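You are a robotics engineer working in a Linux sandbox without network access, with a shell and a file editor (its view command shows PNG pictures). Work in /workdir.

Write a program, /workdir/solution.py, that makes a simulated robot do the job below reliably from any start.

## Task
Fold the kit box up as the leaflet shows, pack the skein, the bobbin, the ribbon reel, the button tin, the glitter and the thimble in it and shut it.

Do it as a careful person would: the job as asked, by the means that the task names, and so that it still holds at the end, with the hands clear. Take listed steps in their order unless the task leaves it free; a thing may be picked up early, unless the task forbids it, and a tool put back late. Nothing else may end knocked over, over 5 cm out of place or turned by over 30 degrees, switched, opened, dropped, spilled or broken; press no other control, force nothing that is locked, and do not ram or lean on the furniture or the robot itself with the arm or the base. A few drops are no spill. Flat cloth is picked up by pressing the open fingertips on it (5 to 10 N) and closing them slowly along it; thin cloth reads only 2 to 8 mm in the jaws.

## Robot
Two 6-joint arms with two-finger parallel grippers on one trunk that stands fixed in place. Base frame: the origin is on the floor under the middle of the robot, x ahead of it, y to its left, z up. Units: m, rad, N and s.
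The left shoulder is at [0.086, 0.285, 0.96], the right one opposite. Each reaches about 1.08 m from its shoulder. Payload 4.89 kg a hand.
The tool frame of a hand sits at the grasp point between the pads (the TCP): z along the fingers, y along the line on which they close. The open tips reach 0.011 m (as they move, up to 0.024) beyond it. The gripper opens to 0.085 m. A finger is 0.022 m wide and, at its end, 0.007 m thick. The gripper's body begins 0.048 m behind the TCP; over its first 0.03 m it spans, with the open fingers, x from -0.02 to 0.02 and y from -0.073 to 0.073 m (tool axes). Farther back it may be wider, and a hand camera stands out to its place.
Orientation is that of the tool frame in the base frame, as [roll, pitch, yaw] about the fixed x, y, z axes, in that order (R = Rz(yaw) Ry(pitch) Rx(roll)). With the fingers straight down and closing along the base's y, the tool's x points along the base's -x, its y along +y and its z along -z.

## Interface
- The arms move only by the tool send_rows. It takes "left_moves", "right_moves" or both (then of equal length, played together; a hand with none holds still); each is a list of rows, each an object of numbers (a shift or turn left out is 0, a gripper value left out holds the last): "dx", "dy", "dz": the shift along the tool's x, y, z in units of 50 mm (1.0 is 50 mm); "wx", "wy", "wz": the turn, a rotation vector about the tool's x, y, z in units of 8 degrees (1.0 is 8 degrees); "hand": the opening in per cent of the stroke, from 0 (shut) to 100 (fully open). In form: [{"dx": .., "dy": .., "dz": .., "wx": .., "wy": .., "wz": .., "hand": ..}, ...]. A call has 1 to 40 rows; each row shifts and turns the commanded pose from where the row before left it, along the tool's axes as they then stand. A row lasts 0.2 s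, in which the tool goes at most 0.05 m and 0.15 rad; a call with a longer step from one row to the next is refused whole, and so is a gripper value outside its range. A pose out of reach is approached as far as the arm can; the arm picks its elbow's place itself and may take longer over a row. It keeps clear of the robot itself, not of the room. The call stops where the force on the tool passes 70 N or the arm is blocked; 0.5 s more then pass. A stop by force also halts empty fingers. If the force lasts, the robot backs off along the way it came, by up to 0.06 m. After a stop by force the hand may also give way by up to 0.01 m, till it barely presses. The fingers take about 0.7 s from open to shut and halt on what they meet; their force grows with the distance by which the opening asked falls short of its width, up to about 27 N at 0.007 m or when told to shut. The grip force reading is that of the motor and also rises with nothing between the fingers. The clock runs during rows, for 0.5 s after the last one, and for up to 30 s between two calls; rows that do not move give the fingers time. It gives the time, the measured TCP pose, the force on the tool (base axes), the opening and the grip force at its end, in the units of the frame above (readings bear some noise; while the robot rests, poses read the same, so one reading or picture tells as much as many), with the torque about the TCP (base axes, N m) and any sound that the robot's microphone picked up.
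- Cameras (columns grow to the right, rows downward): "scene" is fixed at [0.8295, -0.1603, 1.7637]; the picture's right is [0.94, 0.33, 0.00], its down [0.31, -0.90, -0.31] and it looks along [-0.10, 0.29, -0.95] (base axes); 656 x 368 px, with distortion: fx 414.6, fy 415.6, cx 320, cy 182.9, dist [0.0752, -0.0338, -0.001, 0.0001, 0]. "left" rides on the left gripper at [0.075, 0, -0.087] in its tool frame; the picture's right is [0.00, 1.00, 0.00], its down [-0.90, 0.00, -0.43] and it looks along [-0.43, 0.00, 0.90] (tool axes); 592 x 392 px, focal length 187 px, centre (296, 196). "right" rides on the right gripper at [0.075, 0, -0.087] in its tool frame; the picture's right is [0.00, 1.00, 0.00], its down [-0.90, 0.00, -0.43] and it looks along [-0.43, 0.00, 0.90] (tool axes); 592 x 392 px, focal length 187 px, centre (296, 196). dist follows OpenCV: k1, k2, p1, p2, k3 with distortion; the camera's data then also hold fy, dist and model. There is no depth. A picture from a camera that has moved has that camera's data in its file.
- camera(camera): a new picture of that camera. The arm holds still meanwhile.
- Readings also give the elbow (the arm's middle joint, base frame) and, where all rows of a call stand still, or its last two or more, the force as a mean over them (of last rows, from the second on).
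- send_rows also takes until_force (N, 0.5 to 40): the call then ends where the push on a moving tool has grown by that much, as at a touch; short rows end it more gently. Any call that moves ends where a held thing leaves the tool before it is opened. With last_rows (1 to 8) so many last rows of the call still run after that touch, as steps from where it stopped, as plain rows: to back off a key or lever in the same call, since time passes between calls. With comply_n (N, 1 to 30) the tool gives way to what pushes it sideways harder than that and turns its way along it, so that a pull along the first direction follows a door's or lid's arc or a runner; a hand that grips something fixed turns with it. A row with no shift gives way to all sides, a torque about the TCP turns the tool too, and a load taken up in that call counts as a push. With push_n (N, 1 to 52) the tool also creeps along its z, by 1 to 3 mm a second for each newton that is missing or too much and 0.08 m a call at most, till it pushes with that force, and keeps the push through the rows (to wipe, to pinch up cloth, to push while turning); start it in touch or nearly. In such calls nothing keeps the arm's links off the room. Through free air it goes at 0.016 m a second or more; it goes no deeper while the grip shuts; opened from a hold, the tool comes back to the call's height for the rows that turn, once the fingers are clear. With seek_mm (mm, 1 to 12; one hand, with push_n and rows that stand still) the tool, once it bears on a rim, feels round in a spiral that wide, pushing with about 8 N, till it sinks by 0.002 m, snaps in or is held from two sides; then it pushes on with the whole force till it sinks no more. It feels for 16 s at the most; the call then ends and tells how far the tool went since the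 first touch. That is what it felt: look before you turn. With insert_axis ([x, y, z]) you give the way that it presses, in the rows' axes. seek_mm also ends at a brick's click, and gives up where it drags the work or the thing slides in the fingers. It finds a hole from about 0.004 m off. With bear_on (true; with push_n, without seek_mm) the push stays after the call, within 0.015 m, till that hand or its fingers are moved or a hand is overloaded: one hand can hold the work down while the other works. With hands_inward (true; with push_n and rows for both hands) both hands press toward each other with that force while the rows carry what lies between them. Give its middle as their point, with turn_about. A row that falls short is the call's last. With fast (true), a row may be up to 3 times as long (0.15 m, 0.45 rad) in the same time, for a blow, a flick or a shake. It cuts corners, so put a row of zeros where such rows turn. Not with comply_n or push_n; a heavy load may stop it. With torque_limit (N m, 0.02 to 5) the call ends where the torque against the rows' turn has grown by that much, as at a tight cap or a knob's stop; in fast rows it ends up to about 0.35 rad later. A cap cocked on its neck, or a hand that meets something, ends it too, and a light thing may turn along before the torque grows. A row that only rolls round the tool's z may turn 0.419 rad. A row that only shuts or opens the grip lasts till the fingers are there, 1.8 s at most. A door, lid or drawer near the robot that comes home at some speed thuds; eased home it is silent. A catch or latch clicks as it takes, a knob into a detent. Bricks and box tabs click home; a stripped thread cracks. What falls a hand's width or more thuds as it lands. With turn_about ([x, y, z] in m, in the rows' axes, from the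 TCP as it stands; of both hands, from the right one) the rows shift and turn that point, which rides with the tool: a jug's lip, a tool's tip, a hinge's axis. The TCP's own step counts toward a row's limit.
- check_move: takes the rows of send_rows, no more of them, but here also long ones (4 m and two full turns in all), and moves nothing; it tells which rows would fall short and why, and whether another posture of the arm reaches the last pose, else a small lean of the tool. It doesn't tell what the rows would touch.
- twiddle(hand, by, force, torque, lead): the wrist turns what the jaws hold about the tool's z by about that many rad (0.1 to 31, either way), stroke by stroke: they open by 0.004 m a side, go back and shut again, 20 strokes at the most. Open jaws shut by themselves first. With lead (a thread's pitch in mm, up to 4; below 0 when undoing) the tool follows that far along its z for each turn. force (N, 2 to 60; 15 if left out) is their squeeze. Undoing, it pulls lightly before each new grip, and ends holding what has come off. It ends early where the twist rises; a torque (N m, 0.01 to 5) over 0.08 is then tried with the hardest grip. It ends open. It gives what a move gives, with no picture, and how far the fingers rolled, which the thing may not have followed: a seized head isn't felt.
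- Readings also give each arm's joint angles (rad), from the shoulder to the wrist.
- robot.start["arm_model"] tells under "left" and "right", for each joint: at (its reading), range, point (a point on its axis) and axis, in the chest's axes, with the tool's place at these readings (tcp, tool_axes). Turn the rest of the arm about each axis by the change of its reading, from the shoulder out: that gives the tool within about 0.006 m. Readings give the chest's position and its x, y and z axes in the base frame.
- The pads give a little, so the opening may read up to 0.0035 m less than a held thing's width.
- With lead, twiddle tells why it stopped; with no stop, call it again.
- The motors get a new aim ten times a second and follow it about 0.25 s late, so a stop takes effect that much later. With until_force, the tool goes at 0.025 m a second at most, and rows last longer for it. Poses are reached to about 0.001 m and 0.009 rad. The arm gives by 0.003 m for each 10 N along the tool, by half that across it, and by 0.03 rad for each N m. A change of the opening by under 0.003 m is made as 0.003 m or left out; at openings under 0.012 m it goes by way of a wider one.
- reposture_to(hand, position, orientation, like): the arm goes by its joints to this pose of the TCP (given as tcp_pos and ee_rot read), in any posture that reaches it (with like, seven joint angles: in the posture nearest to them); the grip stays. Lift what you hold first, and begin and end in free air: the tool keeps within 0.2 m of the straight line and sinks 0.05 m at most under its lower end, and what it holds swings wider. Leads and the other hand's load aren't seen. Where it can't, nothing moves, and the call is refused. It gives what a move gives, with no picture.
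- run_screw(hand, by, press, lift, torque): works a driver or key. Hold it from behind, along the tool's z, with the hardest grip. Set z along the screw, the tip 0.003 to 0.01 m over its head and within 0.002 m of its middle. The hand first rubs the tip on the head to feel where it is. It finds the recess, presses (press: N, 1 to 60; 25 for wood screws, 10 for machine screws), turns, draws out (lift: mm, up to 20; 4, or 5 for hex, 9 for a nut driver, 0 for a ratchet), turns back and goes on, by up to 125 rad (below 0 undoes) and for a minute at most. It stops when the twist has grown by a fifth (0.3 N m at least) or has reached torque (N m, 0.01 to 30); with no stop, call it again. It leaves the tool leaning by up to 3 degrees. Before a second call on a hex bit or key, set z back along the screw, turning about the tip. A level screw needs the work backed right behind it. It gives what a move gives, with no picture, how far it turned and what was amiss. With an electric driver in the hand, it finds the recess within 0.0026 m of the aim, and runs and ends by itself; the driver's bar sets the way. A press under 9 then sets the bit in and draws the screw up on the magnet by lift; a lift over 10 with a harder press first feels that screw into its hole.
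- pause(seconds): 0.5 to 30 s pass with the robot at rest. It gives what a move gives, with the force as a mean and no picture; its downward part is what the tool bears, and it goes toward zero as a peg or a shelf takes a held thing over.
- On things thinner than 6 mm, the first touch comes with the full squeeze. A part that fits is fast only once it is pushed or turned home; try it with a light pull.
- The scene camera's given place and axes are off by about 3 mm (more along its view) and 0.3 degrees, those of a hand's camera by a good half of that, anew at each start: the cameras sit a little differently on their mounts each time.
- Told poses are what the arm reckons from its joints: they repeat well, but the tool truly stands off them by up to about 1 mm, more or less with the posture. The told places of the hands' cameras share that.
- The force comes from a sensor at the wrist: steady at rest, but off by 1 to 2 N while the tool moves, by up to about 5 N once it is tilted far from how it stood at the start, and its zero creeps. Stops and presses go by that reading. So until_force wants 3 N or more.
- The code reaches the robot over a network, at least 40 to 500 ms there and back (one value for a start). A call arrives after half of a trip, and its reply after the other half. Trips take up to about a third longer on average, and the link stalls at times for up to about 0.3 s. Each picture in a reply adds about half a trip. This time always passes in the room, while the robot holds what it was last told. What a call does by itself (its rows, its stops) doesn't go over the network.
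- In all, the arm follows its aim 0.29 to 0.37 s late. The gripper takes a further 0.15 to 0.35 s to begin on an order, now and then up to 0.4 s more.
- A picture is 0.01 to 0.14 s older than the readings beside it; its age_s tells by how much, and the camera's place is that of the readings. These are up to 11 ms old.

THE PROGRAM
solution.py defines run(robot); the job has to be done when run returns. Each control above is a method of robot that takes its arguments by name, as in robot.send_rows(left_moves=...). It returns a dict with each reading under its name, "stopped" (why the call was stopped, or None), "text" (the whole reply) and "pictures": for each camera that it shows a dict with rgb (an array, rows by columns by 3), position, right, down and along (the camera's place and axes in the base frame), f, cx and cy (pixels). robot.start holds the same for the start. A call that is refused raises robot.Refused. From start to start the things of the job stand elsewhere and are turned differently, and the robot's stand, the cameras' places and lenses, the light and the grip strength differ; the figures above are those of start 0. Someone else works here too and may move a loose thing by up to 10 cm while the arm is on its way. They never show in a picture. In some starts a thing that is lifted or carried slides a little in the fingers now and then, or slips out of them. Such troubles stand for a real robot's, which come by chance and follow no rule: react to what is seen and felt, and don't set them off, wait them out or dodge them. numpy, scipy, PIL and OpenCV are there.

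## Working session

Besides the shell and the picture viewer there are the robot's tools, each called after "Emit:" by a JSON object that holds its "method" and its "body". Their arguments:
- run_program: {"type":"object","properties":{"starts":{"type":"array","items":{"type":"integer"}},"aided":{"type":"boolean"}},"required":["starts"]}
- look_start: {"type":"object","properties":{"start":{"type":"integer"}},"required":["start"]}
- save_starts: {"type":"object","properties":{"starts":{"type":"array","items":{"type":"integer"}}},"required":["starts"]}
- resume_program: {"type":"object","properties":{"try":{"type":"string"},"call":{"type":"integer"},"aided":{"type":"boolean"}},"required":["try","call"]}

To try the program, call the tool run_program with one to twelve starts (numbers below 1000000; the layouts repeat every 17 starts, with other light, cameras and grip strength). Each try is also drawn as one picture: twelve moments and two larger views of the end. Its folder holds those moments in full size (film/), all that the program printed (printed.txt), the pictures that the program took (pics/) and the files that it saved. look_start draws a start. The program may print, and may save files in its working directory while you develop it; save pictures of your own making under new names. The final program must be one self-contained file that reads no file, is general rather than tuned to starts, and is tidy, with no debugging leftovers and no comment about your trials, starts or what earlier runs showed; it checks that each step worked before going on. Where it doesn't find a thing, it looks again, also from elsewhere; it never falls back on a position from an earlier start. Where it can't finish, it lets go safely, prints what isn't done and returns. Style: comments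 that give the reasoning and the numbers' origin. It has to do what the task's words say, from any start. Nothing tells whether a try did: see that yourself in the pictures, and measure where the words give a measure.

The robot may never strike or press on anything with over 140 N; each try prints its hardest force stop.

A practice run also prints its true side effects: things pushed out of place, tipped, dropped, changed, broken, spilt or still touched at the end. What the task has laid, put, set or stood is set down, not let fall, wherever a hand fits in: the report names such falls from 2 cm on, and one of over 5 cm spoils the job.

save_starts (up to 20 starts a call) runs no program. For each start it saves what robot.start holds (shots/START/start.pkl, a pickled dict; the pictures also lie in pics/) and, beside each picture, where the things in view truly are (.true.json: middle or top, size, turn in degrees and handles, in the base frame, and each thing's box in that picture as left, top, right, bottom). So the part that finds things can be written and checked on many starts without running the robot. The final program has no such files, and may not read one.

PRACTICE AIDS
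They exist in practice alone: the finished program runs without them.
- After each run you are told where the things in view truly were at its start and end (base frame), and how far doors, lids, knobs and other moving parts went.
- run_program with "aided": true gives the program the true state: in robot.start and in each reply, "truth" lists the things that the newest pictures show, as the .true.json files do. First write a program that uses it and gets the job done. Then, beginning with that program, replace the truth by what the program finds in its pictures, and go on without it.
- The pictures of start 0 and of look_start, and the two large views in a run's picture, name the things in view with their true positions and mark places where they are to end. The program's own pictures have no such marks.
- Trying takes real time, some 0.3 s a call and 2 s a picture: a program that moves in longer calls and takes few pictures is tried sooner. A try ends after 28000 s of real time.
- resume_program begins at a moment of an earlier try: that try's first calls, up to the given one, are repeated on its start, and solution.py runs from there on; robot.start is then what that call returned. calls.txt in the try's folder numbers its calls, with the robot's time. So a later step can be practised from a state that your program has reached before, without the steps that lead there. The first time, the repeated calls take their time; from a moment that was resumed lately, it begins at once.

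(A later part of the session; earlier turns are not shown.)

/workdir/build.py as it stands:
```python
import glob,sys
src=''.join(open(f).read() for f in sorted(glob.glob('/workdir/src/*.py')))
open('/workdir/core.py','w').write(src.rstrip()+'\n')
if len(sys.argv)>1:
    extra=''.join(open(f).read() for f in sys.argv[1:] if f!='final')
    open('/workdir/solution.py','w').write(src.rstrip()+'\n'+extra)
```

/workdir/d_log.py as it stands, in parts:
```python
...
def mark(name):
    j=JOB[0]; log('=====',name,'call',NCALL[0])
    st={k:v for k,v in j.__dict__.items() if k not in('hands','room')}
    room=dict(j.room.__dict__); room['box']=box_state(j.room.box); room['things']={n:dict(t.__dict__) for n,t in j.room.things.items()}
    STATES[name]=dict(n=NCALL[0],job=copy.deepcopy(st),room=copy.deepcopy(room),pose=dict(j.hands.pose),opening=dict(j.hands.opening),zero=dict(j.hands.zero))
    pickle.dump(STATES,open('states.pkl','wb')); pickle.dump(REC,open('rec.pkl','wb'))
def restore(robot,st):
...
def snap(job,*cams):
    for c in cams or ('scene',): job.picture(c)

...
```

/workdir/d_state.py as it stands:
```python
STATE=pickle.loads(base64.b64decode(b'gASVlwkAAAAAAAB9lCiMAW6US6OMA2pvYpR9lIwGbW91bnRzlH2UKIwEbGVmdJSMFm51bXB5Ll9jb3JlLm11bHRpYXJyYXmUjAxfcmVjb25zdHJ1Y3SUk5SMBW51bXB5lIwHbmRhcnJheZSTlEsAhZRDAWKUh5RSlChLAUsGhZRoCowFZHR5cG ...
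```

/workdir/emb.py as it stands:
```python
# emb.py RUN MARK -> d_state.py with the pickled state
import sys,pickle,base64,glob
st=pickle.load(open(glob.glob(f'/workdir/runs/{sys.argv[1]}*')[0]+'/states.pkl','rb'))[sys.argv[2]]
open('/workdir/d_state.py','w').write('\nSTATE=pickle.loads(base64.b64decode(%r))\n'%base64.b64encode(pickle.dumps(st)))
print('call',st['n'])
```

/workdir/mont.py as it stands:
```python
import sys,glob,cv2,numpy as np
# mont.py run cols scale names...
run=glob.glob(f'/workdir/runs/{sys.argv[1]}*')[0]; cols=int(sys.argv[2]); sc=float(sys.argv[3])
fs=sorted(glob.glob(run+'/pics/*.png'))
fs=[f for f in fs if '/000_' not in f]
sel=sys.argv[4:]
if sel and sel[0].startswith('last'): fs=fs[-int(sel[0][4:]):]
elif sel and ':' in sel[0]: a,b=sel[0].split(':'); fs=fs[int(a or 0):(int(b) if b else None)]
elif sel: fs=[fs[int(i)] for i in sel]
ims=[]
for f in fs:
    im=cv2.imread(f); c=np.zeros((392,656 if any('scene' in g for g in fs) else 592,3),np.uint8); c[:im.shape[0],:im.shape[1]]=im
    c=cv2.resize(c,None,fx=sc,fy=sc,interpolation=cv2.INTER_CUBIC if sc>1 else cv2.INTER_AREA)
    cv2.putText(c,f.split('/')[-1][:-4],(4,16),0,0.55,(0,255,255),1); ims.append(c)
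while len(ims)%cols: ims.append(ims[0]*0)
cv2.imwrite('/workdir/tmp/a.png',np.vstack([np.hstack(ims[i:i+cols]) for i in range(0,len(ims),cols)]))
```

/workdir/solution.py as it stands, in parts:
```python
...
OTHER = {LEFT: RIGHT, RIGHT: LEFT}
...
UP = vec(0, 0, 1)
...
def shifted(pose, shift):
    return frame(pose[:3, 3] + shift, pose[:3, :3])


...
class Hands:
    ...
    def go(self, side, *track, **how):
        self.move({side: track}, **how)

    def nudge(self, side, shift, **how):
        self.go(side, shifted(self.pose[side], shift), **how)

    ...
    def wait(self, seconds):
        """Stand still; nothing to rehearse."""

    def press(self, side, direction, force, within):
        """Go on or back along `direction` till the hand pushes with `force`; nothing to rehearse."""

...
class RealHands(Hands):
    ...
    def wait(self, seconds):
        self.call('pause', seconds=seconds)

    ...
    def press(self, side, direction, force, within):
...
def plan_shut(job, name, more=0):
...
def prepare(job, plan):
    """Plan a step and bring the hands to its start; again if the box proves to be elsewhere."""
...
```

```bash
cd /workdir; cat runs/040*/log.txt | grep -v "  pic " | cut -c1-190 | head -120
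```

```text
    locate 2 False ['174/233', '0/4'] est@[564.9 376.6 739.7] 9.2 rs=89 rfe=90 rbe=91 ls=92 lfe=90 lbe=92 fw=74 wt=72 iw=72 | true@[-8.2 -1.3] -0.2 tilt0 rs=90 rfe=89 rbe=92 ls=90 lfe=89 fw=
    begin 0.2 look_from ['left', ''] least 85 
166 t294 L[ 83.8  27.3 163.6] F[-0. -1. -0.] w85  
    off l [ 0.1 -0.2  0.2] [-0.2  0.1 -0.2]
    locate 3 True ['411/487', '1/12'] est@[555.8 375.  739.7] 9.1 rs=89 rfe=89 rbe=91 ls=92 lfe=88 lbe=93 fw=53 wt=52 iw=51 | true@[ 1.  -1.2] -0.1 tilt0 rs=90 rfe=89 rbe=92 ls=90 lfe=89 fw=
    begin 9.1 catch_front ['left', 1] least 23 (array([-35., -35.,   7.]), [0.37, -0.0, -0.93])
168 t299 L[146.4   6.6 116.2] F[-0.  0.  1.] w0  
    off l [ 0.4 -0.4  0.5] [-0.1  0.1  0. ]
169 t301 R[-34.8 -35.8  77.3] F[-0. -1.  1.] w0  
    off r [ 0.3 -0.8  0.2] [0.1 0.  0.1]
    locate 2 True ['232/266'] est@[557.7 373.7 739.7] 9.0 rs=90 rfe=89 rbe=91 ls=90 lfe=88 lbe=92 fw=53 wt=52 iw=51 | true@[-0.7  0.4] -0.0 tilt0 rs=90 rbe=92 lfe=89 lbe=93 fw=52 wt=52 iw=50
    begin 9.1 catch_front ['left', 1] least 23 (array([-37., -33.,   7.]), [0.37, 0.0, -0.93])
172 t302 R[-36.5 -34.1  12.8] F[-0.  0.  0.] w0  
173 t304 R[-36.4 -33.8   6.9] F[-4. -6. 23.] w0  
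174 t305 R[-36.4 -33.7   6.9] F[-5. -7. 28.] w0  
175 t306 L[145.9   5.9 116.6] F[-0.  0. -0.] w0 r[-36.2 -33.4   6.9] F[-5. -6. 28.] w0  
    off l [ 0.1 -1.2  0.8] [-0.  -0.   0.1]
176 t310 L[100.1   7.4  41.2] F[12.  3. -3.] w0 r[-36.6 -32.9   6.6] F[-5. -6. 29.] w0  
177 t312 L[94.2  6.2 53.1] F[ 4. -4. 40.] w0 r[-37.  -32.6   6.6] F[-4. -3. 26.] w0  
178 t315 l[95.1  6.6 53.1] F[ 4. -5. 40.] w0 R[-36.4 -34.2  77.3] F[ 0.  1. -1.] w0  
179 t316 l[95.2  6.7 53. ] F[ 4. -4. 41.] w0 R[  9.9 -26.1 110.3] F[-0.  0. -0.] w0  
    off r [ 0.4 -1.1 -0.5] [0.  0.1 0.2]
180 t317 l[95.2  7.8 52.2] F[ 8.  0. 39.] w0 R[34.3 -8.1 67.1] F[-4. -4.  3.] w0  
181 t320 l[94.1  7.7 51.6] F[ 2. -1. 38.] w0 R[51.5  1.6  8.9] F[-4. -1.  4.] w0  
182 t322 L[92.5  8.5 51.7] F[22. -0. 34.] w0 R[68.4  5.6 14.3] F[-21.  -4.   1.] w0  ['heard: click, click']
183 t324 L[92.6  8.6 51.7] F[21. -1. 34.] w0 R[68.4  6.7 12.5] F[-28.  -7.  12.] w0  
184 t326 L[88.3  6.3 54.3] F[12.  0. 38.] w0 r[73.   7.4  8.4] F[-12.   3.   5.] w0  
185 t328 L[89.2  6.4 54.3] F[ 0.  1. 42.] w0 R[15.4  4.1 79. ] F[-0.  0. -0.] w0  
186 t331 L[ 92.9  83.5 113.3] F[ 1. -0. -1.] w0  
    locate 2 True ['266/283', '0/0'] est@[561.  378.5 739.7] 10.0 rs=89 rfe=90 rbe=91 ls=90 lfe=90 lbe=92 fw=91 wt=93 iw=93 | true@[-1.1 -0.3] -0.0 tilt0 rs=90 rfe=90 rbe=92 ls=90 lfe=90 lbe
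===== front wall call 188
    begin 0.1 drag ['right', '', -1, 0, 180, 0] least 51 
189 t342 R[  0.7 -91.1  99.6] F[ 0.  1. -1.] w34  
    off r [ 0.5  0.7 -0.9] [-0.  -0.2  0.1]
    locate 2 True ['239/275'] est@[559.3 378.2 739.7] 10.2 rs=90 rfe=90 rbe=91 ls=90 lfe=90 lbe=92 fw=90 wt=90 iw=90 | true@[ 0.7 -0.3] -0.2 tilt0 rs=90 rfe=90 rbe=92 ls=90 lfe=90 fw=90 wt=9
    begin 0.1 drag ['right', '', -1, 0, 180, 0] least 51 
192 t344 R[  0.1 -92.2 100.7] F[ 0. -1. -0.] w34  
    off r [ 0.1 -0.4  0.2] [-0.  -0.2 -0. ]
193 t345 R[ -0.1 -92.3  25.4] F[-0.  0.  1.] w34  
194 t347 R[  0.1 -92.1  25.5] F[0. 0. 1.] w3  
195 t350 R[   6.5 -162.1   25.4] F[-0. -0.  0.] w3  
196 t352 R[  0.6 -91.8  25.5] F[-0.  0.  0.] w34  
197 t353 R[  0.6 -91.9  99.6] F[-0.  0.  0.] w34  
    locate 2 True ['272/346'] est@[640.9 299.7 739.7] -29.8 rs=90 rfe=90 rbe=90 ls=90 lfe=90 lbe=90 fw=90 wt=90 iw=90 | true@[-0.   0.3] -0.2 tilt0 rs=90 rfe=90 rbe=92 ls=90 lbe=92 fw=90 wt=
===== moved2 call 199
    begin 0.9 bend ['right', 'right wing', 0, 0, 0, 0] least 79 (array([-235.,   48.,    7.]), [0.32, -0.19, -0.93])
200 t358 R[-234.  -147.8   79. ] F[ 0.  0. -0.] w0  
    off r [ 0.5 -0.7 -1. ] [-0.  -0.4  0.1]
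201 t361 L[-234.5   47.7   77.7] F[ 2.  1. -1.] w0  
    off l [ 0.4 -0.6  0.6] [ 0.1  0.  -0.3]
    locate 2 True ['279/360'] est@[639.8 299.8 739.7] -29.7 rs=90 rfe=90 rbe=91 ls=90 lfe=90 lbe=90 fw=90 wt=90 iw=90 | true@[0.9 0.7] -0.3 tilt0 rs=90 rbe=92 ls=90 lbe=92
    begin 0.9 bend ['right', 'right wing', 0, 0, 0, 0] least 79 (array([-234.,   49.,    7.]), [0.32, -0.19, -0.93])
204 t362 L[-233.6   48.5   13.9] F[-0. -0.  1.] w0  
205 t364 L[-233.6   48.6    6.5] F[-2. -7. 38.] w0  
206 t364 L[-233.5   48.7    6.5] F[-2. -6. 32.] w0  
207 t366 l[-233.5   48.6    6.5] F[-2. -6. 32.] w0 R[-234.6 -148.6   79.1] F[-0. -0.  0.] w0  
    off r [-0.3 -1.1 -0.9] [-0.  -0.4  0.1]
208 t367 l[-233.5   48.7    6.5] F[-1. -6. 32.] w0 R[-234.3 -148.9    5.4] F[-0. -0.  0.] w0  
209 t369 l[-233.3   50.3    6.5] F[-1. -0. 30.] w0 R[-234.5 -138.8    0.3] F[  1. -17.  11.] w0  
210 t371 l[-233.2   52.7    6.3] F[-1.  5. 28.] w0 R[-234.2 -128.1   26.7] F[  0. -17.   6.] w0  
211 t373 l[-233.2   52.7    6.3] F[-1.  4. 29.] w0 R[-234.  -147.8   19.2] F[0. 0. 0.] w0  
212 t378 l[-233.2   52.7    6.3] F[-1.  4. 29.] w0 R[-234.8  -67.4   13.8] F[-0. -0.  0.] w0  
213 t382 l[-233.1   52.6    6.3] F[-1.  4. 29.] w0  
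214 t385 l[-233.2   52.5    6.3] F[-1.  3. 29.] w0 R[-234.  -115.9   90.7] F[ 0. -0.  0.] w0  
215 t387 L[-234.    48.6   77.9] F[-0. -0. -0.] w0  
    locate 2 True ['295/372', '82/94'] est@[641.1 302.1 739.7] -29.6 rs=90 rfe=90 rbe=92 ls=90 lfe=90 lbe=90 fw=90 wt=90 iw=90 rw=12 | true@[0.8 0.4] -0.4 tilt0 rs=90 rbe=92 ls=90 lbe=92 rw=
PRINT The right wing is 72 degrees short
    begin 0.2 bend ['right', 'right wing', 0, 0, 0, 0] least 69 (array([-235.,   48.,    7.]), [0.32, -0.19, -0.93])
218 t389 R[-234.5 -147.9   78.5] F[0. 0. 0.] w0  
    off r [ 0.1 -0.7 -1.5] [ 0.  -0.4 -0.1]
219 t390 L[-234.    47.7   77.6] F[-0. -0. -0.] w0  
    off l [ 0.8 -0.7  0.5] [ 0.1  0.  -0.4]
    locate 2 True ['285/359'] est@[641.4 302.2 739.7] -29.5 rs=90 rfe=90 rbe=91 ls=90 lfe=90 lbe=90 fw=90 wt=90 iw=90 rw=12 | true@[0.6 0.2] -0.5 tilt0 rs=90 rbe=92 ls=90 lbe=92 rw=13
    begin 0.2 bend ['right', 'right wing', 0, 0, 0, 0] least 69 (array([-235.,   48.,    7.]), [0.32, -0.19, -0.93])
222 t392 L[-233.7   47.9   13.6] F[-1. -1.  1.] w0  
223 t394 L[-233.8   48.3    6.4] F[-1. -5. 37.] w0  
224 t394 L[-233.9   48.3    6.4] F[-1. -6. 32.] w0  
225 t396 l[-233.9   48.3    6.4] F[-2. -6. 32.] w0 R[-235.  -148.4   79.3] F[ 0. -0.  0.] w0  
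    off r [-0.6 -0.8 -0.7] [ 0.  -0.4 -0.1]
226 t397 l[-233.9   48.3    6.4] F[-2. -6. 32.] w0 R[-234.4 -148.1    4.9] F[-0.  0.  0.] w0  
227 t399 l[-234.    49.8    6.5] F[-1. -1. 30.] w0 R[-234.3 -137.7    0.2] F[  2. -15.   9.] w0  
228 t401 l[-234.    50.2    6.5] F[-1. -1. 30.] w0 R[-234.2 -124.6   24.3] F[ 0. -5. -2.] w0  
229 t402 l[-234.    50.2    6.5] F[-1. -1. 31.] w0 R[-234.  -148.5   18.6] F[-0. -0.  0.] w0  
230 t408 l[-234.    50.2    6.5] F[-1. -1. 31.] w0 R[-234.7  -66.5   16.5] F[ 1. -2.  4.] w0  
231 t412 l[-233.9   50.2    6.5] F[-1. -1. 30.] w0 r[-234.6  -66.3   16.4] F[ 0. -1.  3.] w0  
232 t415 l[-233.9   50.2    6.5] F[-1. -1. 30.] w0 R[-234.2 -115.8   90.4] F[-0. -0. -1.] w0  
233 t416 L[-234.4   47.6   77.1] F[-0. -0. -0.] w0  
    locate 2 True ['290/379', '85/105'] est@[642.3 303.8 739.7] -29.6 rs=90 rfe=90 rbe=91 ls=90 lfe=90 lbe=90 fw=90 wt=90 iw=90 rw=88 | true@[0.5 0.5] -0.4 tilt0 rs=90 rbe=92 ls=90 lbe=92 rw
===== right wing call 235
    begin 1.9 bend ['left', 'left wing', -20, 180, 0, 0] least 24 (array([-235.,  -48.,    7.]), [0.0, 0.37, -0.93])
236 t422 L[-214.1  147.2   80.3] F[-1. -0. -0.] w0  
    off l [ 0.6 -0.5  0.3] [-0.3 -0.2 -0.2]
237 t424 R[-234.8  -48.7   75.9] F[-0. -1.  0.] w0  
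    off r [-0.2 -0.8 -1.3] [ 0.1 -0.   0.1]
    locate 2 True ['340/403'] est@[642.9 304.4 739.7] -29.5 rs=90 rfe=90 rbe=91 ls=90 lfe=90 lbe=92 fw=90 wt=90 iw=90 rw=91 | true@[ 0.3 -0.3] -0.5 tilt0 rs=90 rbe=92 ls=90 lbe=92 rw=90
    begin 1.9 bend ['left', 'left wing', -20, 180, 0, 0] least 24 (array([-235.,  -48.,    7.]), [0.0, 0.37, -0.93])
240 t425 R[-234.9  -49.    11.6] F[-0.  0.  0.] w0  
241 t427 R[-234.8  -48.7    6.5] F[-0. -7. 26.] w0  
242 t428 L[-214.2  146.5   80.7] F[-0.  0.  0.] w0 r[-234.8  -48.7    6.5] F[-0. -7. 26.] w0  
    off l [ 0.1 -1.2  0.7] [-0.3 -0.2 -0.4]
243 t429 L[-214.6  147.2    6.7] F[ 0. -0.  1.] w0 r[-234.8  -48.7    6.5] F[ 0. -7. 26.] w0  
244 t431 L[-213.9  140.     0.4] F[ 1. 20.  0.] w0 r[-234.9  -49.     6.5] F[ 0. -9. 28.] w0  
245 t434 L[-213.8  127.1   31.3] F[ 1. 14.  7.] w0 r[-234.8  -49.1    6.5] F[ 0. -9. 27.] w0  
246 t435 L[-213.9  147.1   19.9] F[-0. -0.  0.] w0 r[-234.8  -49.     6.5] F[-0. -9. 27.] w0  
247 t440 L[-214.    65.9   16.3] F[-1.  2.  4.] w0 r[-234.9  -49.     6.5] F[-0. -8. 26.] w0  
248 t444 l[-214.    65.9   16.1] F[-0.  2.  3.] w0 r[-234.8  -48.8    6.5] F[-0. -8. 27.] w0  
249 t448 L[-214.3  115.4   91.6] F[ 0. -0. -0.] w0 r[-234.9  -48.7    6.5] F[-0. -7. 27.] w0  
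250 t450 R[-234.8  -48.8   75.7] F[ 0.  0. -0.] w0  
    locate 2 True ['352/424', '47/55'] est@[642.  303.  739.7] -29.8 rs=90 rfe=90 rbe=92 ls=90 lfe=90 lbe=92 fw=90 wt=90 iw=90 rw=91 lw=92 | true@[-0. -0.] -0.2 tilt0 rs=90 rbe=92 ls=90 lbe=
===== left wing call 252
    begin 5.0 bend ['left', 'flap', -20, 0, -8, 0] least 50 (array([-205.,    0.,    7.]), [-0.19, 0.32, -0.93])
253 t457 L[-361.8   20.3   81.2] F[-0.  0.  0.] w0  
    off l [-0.   0.4  0.2] [ 0.2  0.  -0. ]
254 t458 R[-205.1    0.1   75.3] F[-0.  0. -0.] w0  
    off r [-0.1 -0.  -1.9] [ 0.2 -0.2  0.2]
    locate 2 True ['250/290'] est@[642.6 304.7 739.7] -29.6 rs=90 rfe=90 rbe=91 ls=90 lfe=90 lbe=93 fw=90 wt=90 iw=90 rw=90 lw=91 | true@[ 0.3 -1.8] -0.4 tilt0 rs=90 rfe=90 rbe=92 ls=90 lbe=
    begin 5.0 bend ['left', 'flap', -20, 0, -8, 0] least 50 (array([-205.,   -1.,    7.]), [-0.19, 0.33, -0.93])
257 t460 R[-204.7   -1.2   11.2] F[ 0. -0. -0.] w0  
258 t461 R[-204.6   -0.8    6.6] F[-1. -7. 25.] w0  
259 t462 R[-204.6   -0.8    6.6] F[-1. -8. 27.] w0  
```

```bash
cd /workdir; cat runs/040*/log.txt | grep -v "  pic \|  off " | cut -c1-215 | sed -n '/===== flap/,$p' | sed 's/rs=90 rfe=90 //; s/ls=90 lfe=90 //; s/fw=90 wt=90 iw=90//' | head -64; python3 mont.py 040 3 1 -16 -15 -14 -13 -8 -7
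```

```text
===== flap call 270
    begin 1.3 raise_back ['left', 1, 180, 25] least 37 (array([0., 0., 7.]), [-0.19, 0.32, -0.93])
271 t488 L[-262.2   86.5   98.8] F[ 2. -0.  0.] w34  
272 t490 R[ 0.3  0.2 75.5] F[0. 0. 0.] w0  
    locate 2 True ['263/332'] est@[644.7 303.4 739.7] -29.6 rbe=90 lbe=92  flap=70 rw=90 lw=92 | true@[-0.4 -0.7] -0.4 tilt0 rs=90 rfe=90 rbe=92 ls=90 fw=90 wt=93 iw=86 lw=
    begin 1.3 raise_back ['left', 1, 180, 25] least 37 (array([0., 1., 7.]), [-0.19, 0.32, -0.93])
275 t492 R[ 0.1  1.2 11.8] F[0. 0. 0.] w0  
276 t493 R[0.2 1.4 6.6] F[-3. -7. 26.] w0  
277 t494 R[0.2 1.4 6.6] F[-3. -8. 27.] w0  
278 t496 L[-262.3   87.2   99.6] F[-0.  0.  0.] w34 r[0.3 1.5 6.6] F[-4. -8. 27.] w0  
279 t497 L[-223.6   86.8   17.3] F[-0. -1.  0.] w34 r[0.3 1.6 6.6] F[-3. -8. 27.] w0  
280 t498 L[-224.1   87.1   17.7] F[-2.  2.  1.] w3 r[0.4 1.7 6.6] F[-3. -7. 27.] w0  
281 t502 L[-75.6  87.6 140.3] F[-11.   2.   1.] w3 r[0.5 3.1 6.7] F[-5. -3. 27.] w0  
282 t506 l[-75.5  87.4 140.3] F[-10.   2.   1.] w3 r[0.6 3.  6.7] F[-3. -3. 26.] w0  
283 t508 L[-172.1   87.   111.7] F[-4.  1.  2.] w3 r[0.9 3.1 6.7] F[-2. -3. 26.] w0  
284 t509 L[-172.5   86.4  110.9] F[-4. -1.  1.] w42 r[0.9 3.1 6.7] F[-2. -3. 26.] w0  
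285 t510 L[-143.8   86.7  191.1] F[-4. -1. -0.] w42 r[1.  3.1 6.7] F[-2. -2. 26.] w0  
286 t512 l[-143.3   87.5  190.2] F[-4. -1.  0.] w42 R[ 0.1  1.5 75.4] F[ 0.  0. -0.] w0  
    locate 2 True ['240/284', '25/27'] est@[645.  303.5 739.7] -29.5 rbe=91 lbe=93  bw=34 lid=1 flap=71 rw=89 lw=92 | true@[-0.3  0.5] 0.5 tilt0 rs=90 rfe=90 rbe=92 ls=90 l
===== back wall call 288
    begin 0.4 drag ['right', '', -1, 0, 180, 0] least 51 
289 t518 l[-143.3   87.6  190.2] F[-4. -1.  0.] w42 R[  0.2 -90.9  99.1] F[ 0.  1. -1.] w34  
    locate 2 True ['267/326'] est@[644.3 303.6 739.7] -29.5 rbe=91 lbe=92  bw=35 flap=71 rw=90 lw=92 | true@[0.4 0.7] 0.5 tilt0 rs=90 rfe=90 rbe=92 fw=90 wt=93 iw=86 flap=7
    begin 0.4 drag ['right', '', -1, 0, 180, 0] least 51 
292 t519 l[-142.8   87.8  190.2] F[-4. -1.  0.] w42 R[  0.5 -91.4  98.7] F[ 0. -0.  0.] w34  
293 t520 l[-142.8   87.8  190.3] F[-4. -1.  0.] w42 R[  0.3 -91.4  23.8] F[ 0. -1.  0.] w34  
294 t522 l[-142.8   87.8  190.2] F[-4. -1.  0.] w42 R[  0.4 -91.5  23.8] F[ 0. -0.  0.] w3  
295 t527 l[-142.8   87.8  190.2] F[-4. -0.  1.] w42 R[ -46.6 -110.9   24.1] F[ 0. -0.  1.] w3  
296 t529 l[152.7  68.1 190.2] F[-2.  4.  0.] w42 R[  0.3 -91.6  24.1] F[-0. -0.  0.] w34  
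297 t530 l[152.8  68.  190.1] F[-2.  4.  1.] w42 R[  0.7 -91.5  99.1] F[-1.  0. -0.] w34  
    locate 2 True ['180/216'] est@[490.4 300.9 739.7] 40.1 rbe=93 lbe=94  bw=36 flap=71 rw=91 lw=92 | true@[ 0.5 -0.3] -0.1 tilt0 rs=90 rfe=90 rbe=92 ls=90 lfe=90 lbe=92 fw
===== moved3 call 299
    begin 2.4 lower_lid ['right', -1] least 80 (array([80., 31., 62.]), [-0.61, -0.35, -0.71])
300 t534 l[152.   67.3 190.2] F[-2.  3.  1.] w42 R[-316.7  -49.8  218.8] F[0. 0. 0.] w0  
301 t539 L[ 80.3  30.9 132.7] F[-3.  5.  2.] w0  
    locate 2 True ['402/471'] est@[490.1 301.3 739.7] 40.0 rbe=91 lbe=94  bw=36 flap=69 rw=89 lw=91 | true@[ 0.5 -0.8] 0.0 tilt0 rs=90 rfe=90 ls=90 lfe=90 lbe=92 fw=90 wt=9
    begin 2.4 lower_lid ['right', -1] least 80 (array([80., 31., 62.]), [-0.61, -0.35, -0.71])
304 t541 L[80.6 30.1 68.4] F[1. 0. 0.] w0  
305 t542 L[81.1 30.4 61.1] F[-2.  0. 22.] w0  
306 t543 L[80.7 30.5 61.2] F[-1. -1. 18.] w0  
307 t544 l[80.6 30.4 61.2] F[-2. -0. 18.] w0 R[-316.6  -49.9  219. ] F[-1. -0. -0.] w0  
308 t552 l[81.7 30.6 61.2] F[ 1. -0. 18.] w0 R[  9.2 -50.2 148.1] F[-0.  1.  0.] w0  
309 t554 L[ 79.9  30.7 132. ] F[ 0.  0. -1.] w0  
310 t555 R[  9.4 -50.6 148. ] F[-0.  0.  0.] w0  
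311 t558 L[ 48.2  25.1 185.3] F[ 2. -1. -1.] w57  
312 t559 l[ 48.3  24.3 184.2] F[-0. -3. -1.] w57 R[ 26.5 -49.8 125. ] F[0. 0. 0.] w0  
313 t562 L[52.  24.9 94.8] F[-0. -2. -0.] w54  
314 t565 R[-121.8   24.1   81.2] F[ 0. -0.  0.] w70  
315 t567 R[-94.8  24.3  29.4] F[-0.  0.  0.] w70  
316 t569 L[52.1 24.2 64.2] F[-2. -0.  0.] w45  
317 t571 L[64.6 24.6 49.5] F[-0. -2.  0.] w60  
318 t577   
319 t578 L[64.4 24.5 59.2] F[-0. -3. -1.] w60  
320 t579 L[ 64.   24.9 119. ] F[ 0. -2. -2.] w60  
321 t582 R[-139.6   24.2   91.9] F[0. 0. 0.] w70  
    locate 2 False ['3/142', '0/6'] est@[499.4 309.2 739.7] 40.1 rbe=91 lbe=94  bw=51 lid=91 flap=90 rw=89 lw=91 | true@[-21.5 -77.6] 67.9 tilt0 rs=90 rfe=90 ls=90 lfe=90 f
    begin 0.2 look_from ['left', ''] least 85 
324 t585 L[ -6.1 -31.9 163.6] F[-0. -2. -0.] w85  
    locate 3 False ['15/280', '3/60'] est@[499.4 309.6 739.7] 39.5 rbe=91 lbe=94  bw=93 lid=91 flap=90 rw=89 lw=91 | true@[-23.3 -82.6] 70.5 tilt0 rs=90 rfe=90 ls=90 lfe=90
    begin 0.0 look_from ['left', ''] least 85 
327 t587 L[-11.1 -33.  194.1] F[ 0. -1. -0.] w85  
    locate 5 False ['19/347', '3/63'] est@[499.  308.5 739.7] 39.8 rbe=91 lbe=94  bw=88 lid=91 flap=90 rw=89 lw=91 | true@[-22.7 -82. ] 70.2 tilt0 ls=90 lbe=89 fw=90 wt=93 
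    locate 5 False ['117/428', '12/71'] est@[534.6 231.1 739.7] 18.5 rbe=91 lbe=94  bw=85 lid=90 flap=90 rw=89 lw=91 | true@[-0.6  0.1] 91.5 tilt0 ls=90 lbe=89 fw=90 wt=93 
    begin 0.3 look_from ['left', ''] least 85 
```

View /workdir/tmp/a.png

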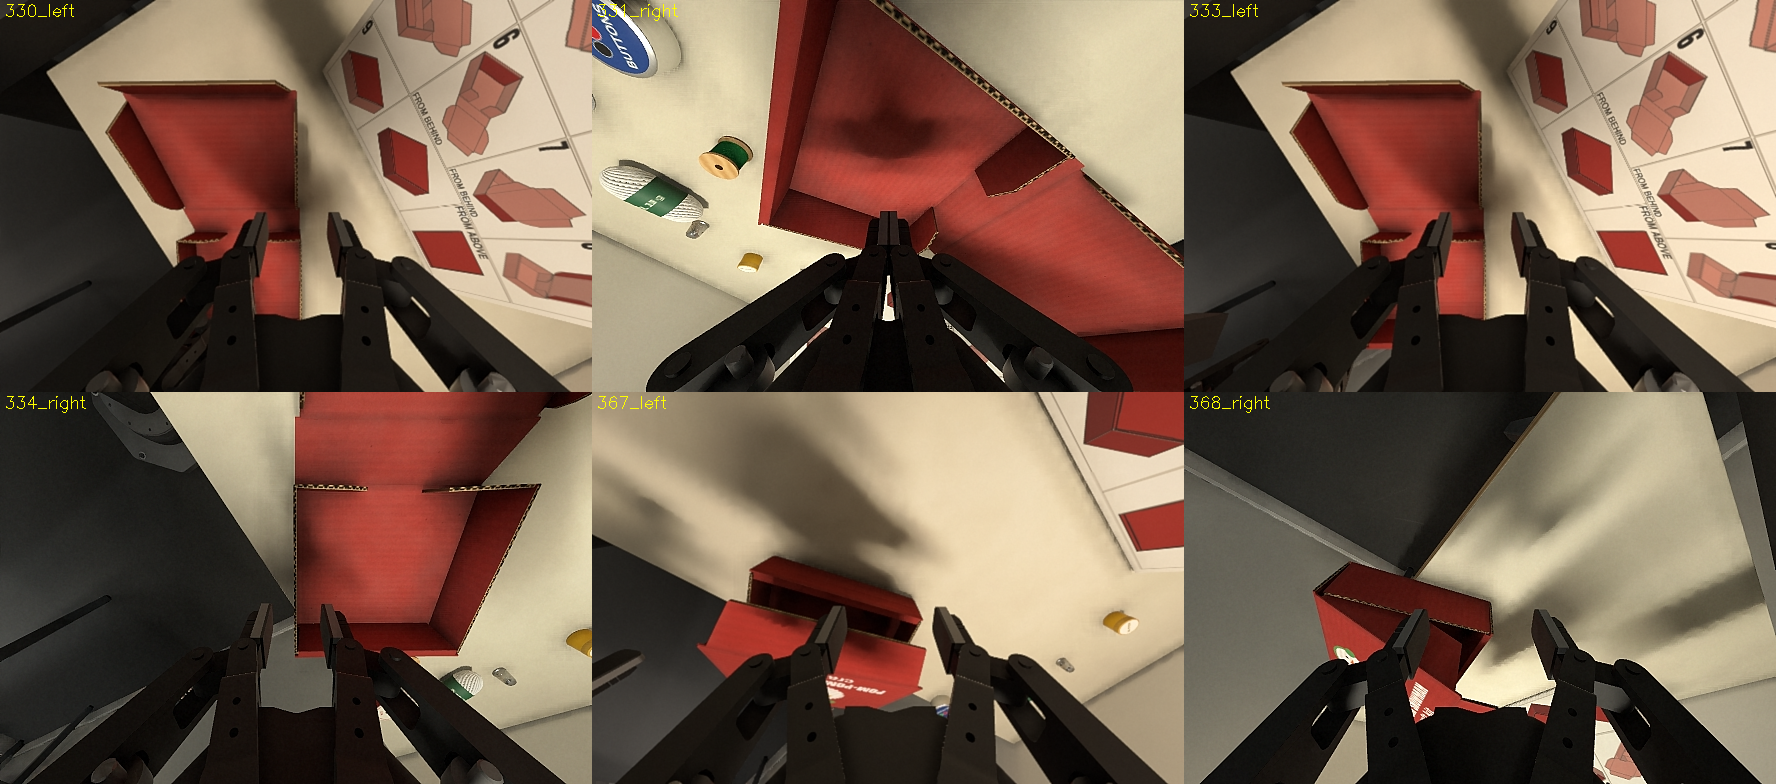

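```bash
cd /workdir; for r in runs/02[4-9]* runs/03[0-3]*; do echo $r $(wc -l < $r/calls.txt) $(grep -c "lid" $r/solution.py); done | tr '\n' ';'; python3 emb.py 040 moved3; sed -n '299p;321p' runs/040_start11/calls.txt
cat > d_x.py <<'E'
@guarded
def run(robot):
    job=restore(robot,STATE); hands=job.hands
    way=prepare(job,lambda: plan_shut(job,'lid'))
    stand, pinning = way.stand, OTHER[way.arguments[0]]
    hands.go(pinning, shifted(stand.pose, 6 * UP))
    hands.nudge(pinning, -(6 + 1.25 * stand.force / hands.STIFFNESS) * UP, step=9)
    hands.press(pinning, -UP, stand.force, 8); mark('pinned')
    way.script(job, *way.arguments); snap(job,pinning,'scene')
    hands.go(pinning, shifted(stand.pose, 4 * UP), step=20); snap(job,pinning)
    hands.go(pinning, stand.above, step=20); snap(job,pinning)
    hands.wait(2); snap(job,pinning,'scene')
E
python3 build.py d_log.py d_state.py d_x.py
```

```text
runs/024_start0 148 1;runs/025_start0 186 1;runs/026_start0 196 1;runs/027_start0 196 1;runs/028_start0 200 6;runs/029_start0 180 11;runs/030_start0 193 15;runs/031_start0 3 27;runs/031_start11 3 27;runs/031_start7 3 27;runs/031_start9 3 27;runs/032_start0 7 27;runs/032_start14 7 27;runs/032_start7 7 27;runs/032_start9 7 27;runs/033_start0 10 28;runs/033_start7 28 28;runs/033_start9 27 28;call 299
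299 530.1 s camera
321 582.1 s send_rows
```

Emit:
{"method": "resume_program", "body": {"try": "040_start11", "call": 299, "aided": true}}

```text
start 11: the program ran to its end; ended at 558 s after 18 calls; force stops 0; side effects: kit box lid is still touched; kit box flap is still touched; picture: runs/041_start11/film.png
truly, at the start (base frame, m): kit box middle [0.549, 0.365, 0.741], turned 101.0 degrees; skein middle [0.895, 0.345, 0.756], turned 115.0 degrees; kit box inside top [0.548, 0.364, 0.743], turned 101.0 degrees; bobbin middle [0.79, 0.295, 0.753], turned -52.0 degrees; ribbon reel middle [0.892, 0.237, 0.749], turned -12.0 degrees; button tin middle [0.799, 0.21, 0.75], turned -106.0 degrees; glitter middle [0.895, 0.527, 0.752], turned 159.0 degrees; thimble middle [0.915, 0.421, 0.751], turned -44.0 degrees; kit box right back ear middle [0.417, 0.457, 0.741], turned to 0.0 degrees (shut 90.0, open 0.0); kit box back wall middle [0.439, 0.343, 0.741], turned to -0.0 degrees (shut 90.0, open 0.0); kit box right side middle [0.526, 0.48, 0.741], turned to 0.0 degrees (shut 90.0, open 0.0); kit box right lid wing middle [0.31, 0.426, 0.741], turned to 0.0 degrees (shut 90.0, open 0.0); kit box lid middle [0.334, 0.322, 0.741], turned to 0.0 degrees (shut 90.0, open 0.0); kit box left back ear middle [0.463, 0.228, 0.741], turned to 0.0 degrees (shut 90.0, open 0.0); kit box right front ear middle [0.637, 0.502, 0.741], turned to -0.0 degrees (shut 90.0, open 0.0); kit box left side middle [0.572, 0.25, 0.741], turned to 0.0 degrees (shut 90.0, open 0.0)
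truly, at the end (base frame, m): kit box middle [0.493, 0.302, 0.741], turned 131.0 degrees; kit box inside top [0.492, 0.301, 0.743], turned 131.0 degrees; bobbin middle [0.79, 0.295, 0.753], turned -52.0 degrees; ribbon reel middle [0.892, 0.237, 0.749], turned -12.0 degrees; button tin middle [0.799, 0.21, 0.75], turned -106.0 degrees; glitter middle [0.895, 0.527, 0.752], turned 159.0 degrees; kit box lid flap middle [0.533, 0.336, 0.894], turned to 69.3 degrees (shut 90.0, open 0.0); kit box left lid wing middle [0.542, 0.229, 0.836], turned to 90.1 degrees (shut 90.0, open 0.0); kit box lid middle [0.473, 0.285, 0.848], turned to 46.4 degrees (shut 90.0, open 0.0); kit box wall top middle [0.556, 0.357, 0.792], turned to 93.2 degrees (shut 90.0, open 0.0); kit box right lid wing middle [0.429, 0.362, 0.836], turned to 90.5 degrees (shut 90.0, open 0.0); kit box front wall middle [0.559, 0.359, 0.767], turned to 89.5 degrees (shut 90.0, open 0.0); kit box inner wall middle [0.554, 0.354, 0.767], turned to 85.9 degrees (shut 90.0, open 0.0); kit box left side middle [0.553, 0.233, 0.767], turned to 89.7 degrees (shut 90.0, open 0.0); kit box right side middle [0.433, 0.372, 0.767], turned to 89.6 degrees (shut 90.0, open 0.0); kit box left back ear middle [0.472, 0.201, 0.767], turned to 91.7 degrees (shut 90.0, open 0.0)
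truly, parts that move: kit box right back ear turns from 90 (shut) to 0 (open) degrees: 0 at the start, 0 to 92.7 on the way, 92.4 at the end; kit box back wall turns from 90 (shut) to 0 (open) degrees: -0 at the start, -1 to 87.4 on the way, 35.3 at the end; kit box right side turns from 90 (shut) to 0 (open) degrees: 0 at the start, 0 to 90 on the way, 89.6 at the end; kit box right lid wing turns from 90 (shut) to 0 (open) degrees: 0 at the start, 0 to 157.5 on the way, 90.5 at the end; kit box lid turns from 90 (shut) to 0 (open) degrees: 0 at the start, -0.7 to 46.7 on the way, 46.4 at the end; kit box left back ear turns from 90 (shut) to 0 (open) degrees: 0 at the start, 0 to 92 on the way, 91.7 at the end; kit box right front ear turns from 90 (shut) to 0 (open) degrees: -0 at the start, -0 to 105.5 on the way, 89.6 at the end; kit box left side turns from 90 (shut) to 0 (open) degrees: 0 at the start, 0 to 90 on the way, 89.7 at the end
```

```bash
cd /workdir; cat runs/041*/log.txt | grep -v "  off " | sed 's/rs=90 //; s/rfe=90 //; s/ls=90 //; s/lfe=90 //; s/fw=90 //' | cut -c1-200 | tail -14; python3 mont.py 041 3 1 last6
```

```text
305 t542 L[81.  30.8 61. ] F[-1.  0. 22.] w0  
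306 t543 L[80.7 30.8 61. ] F[-1. -0. 18.] w0  
===== pinned call 306
307 t544 l[80.7 30.8 61. ] F[-1. -0. 18.] w0 R[-316.9  -50.4  218.8] F[-0. -0.  0.] w0  
308 t552 l[81.7 31.  61.1] F[ 1. -0. 17.] w0 R[  9.3 -50.3 148.3] F[-1.  0.  0.] w0  
309   pic left true@[ 2.4 -0.4] 0.0 tilt0 rbe=92 wt=93 iw=86 lid=47 flap=70 rw=90 lw=91
310   pic scene true@[ 2.4 -0.4] 0.0 tilt0 rbe=92 wt=93 iw=86 lid=47 flap=70 rw=90 lw=91
311 t553 L[81.2 31.2 65.9] F[-0. -0. -0.] w0  
312   pic left true@[ 3.1 -1.1] 1.0 tilt0 rbe=92 wt=93 iw=86 lid=46 flap=70 rw=90 lw=91
313 t555 L[ 80.6  30.6 132.7] F[ 0.  0. -1.] w0  
314   pic left true@[ 3.1 -1.1] 1.0 tilt0 rbe=92 wt=93 iw=86 lid=46 flap=69 rw=90 lw=91
315 t558   
316   pic left true@[ 3.1 -1.1] 1.0 tilt0 rbe=92 wt=93 iw=86 lid=46 flap=69 rw=90 lw=90
317   pic scene true@[ 3.1 -1.1] 1.0 tilt0 rbe=92 wt=93 iw=86 lid=46 flap=69 rw=90 lw=90
```

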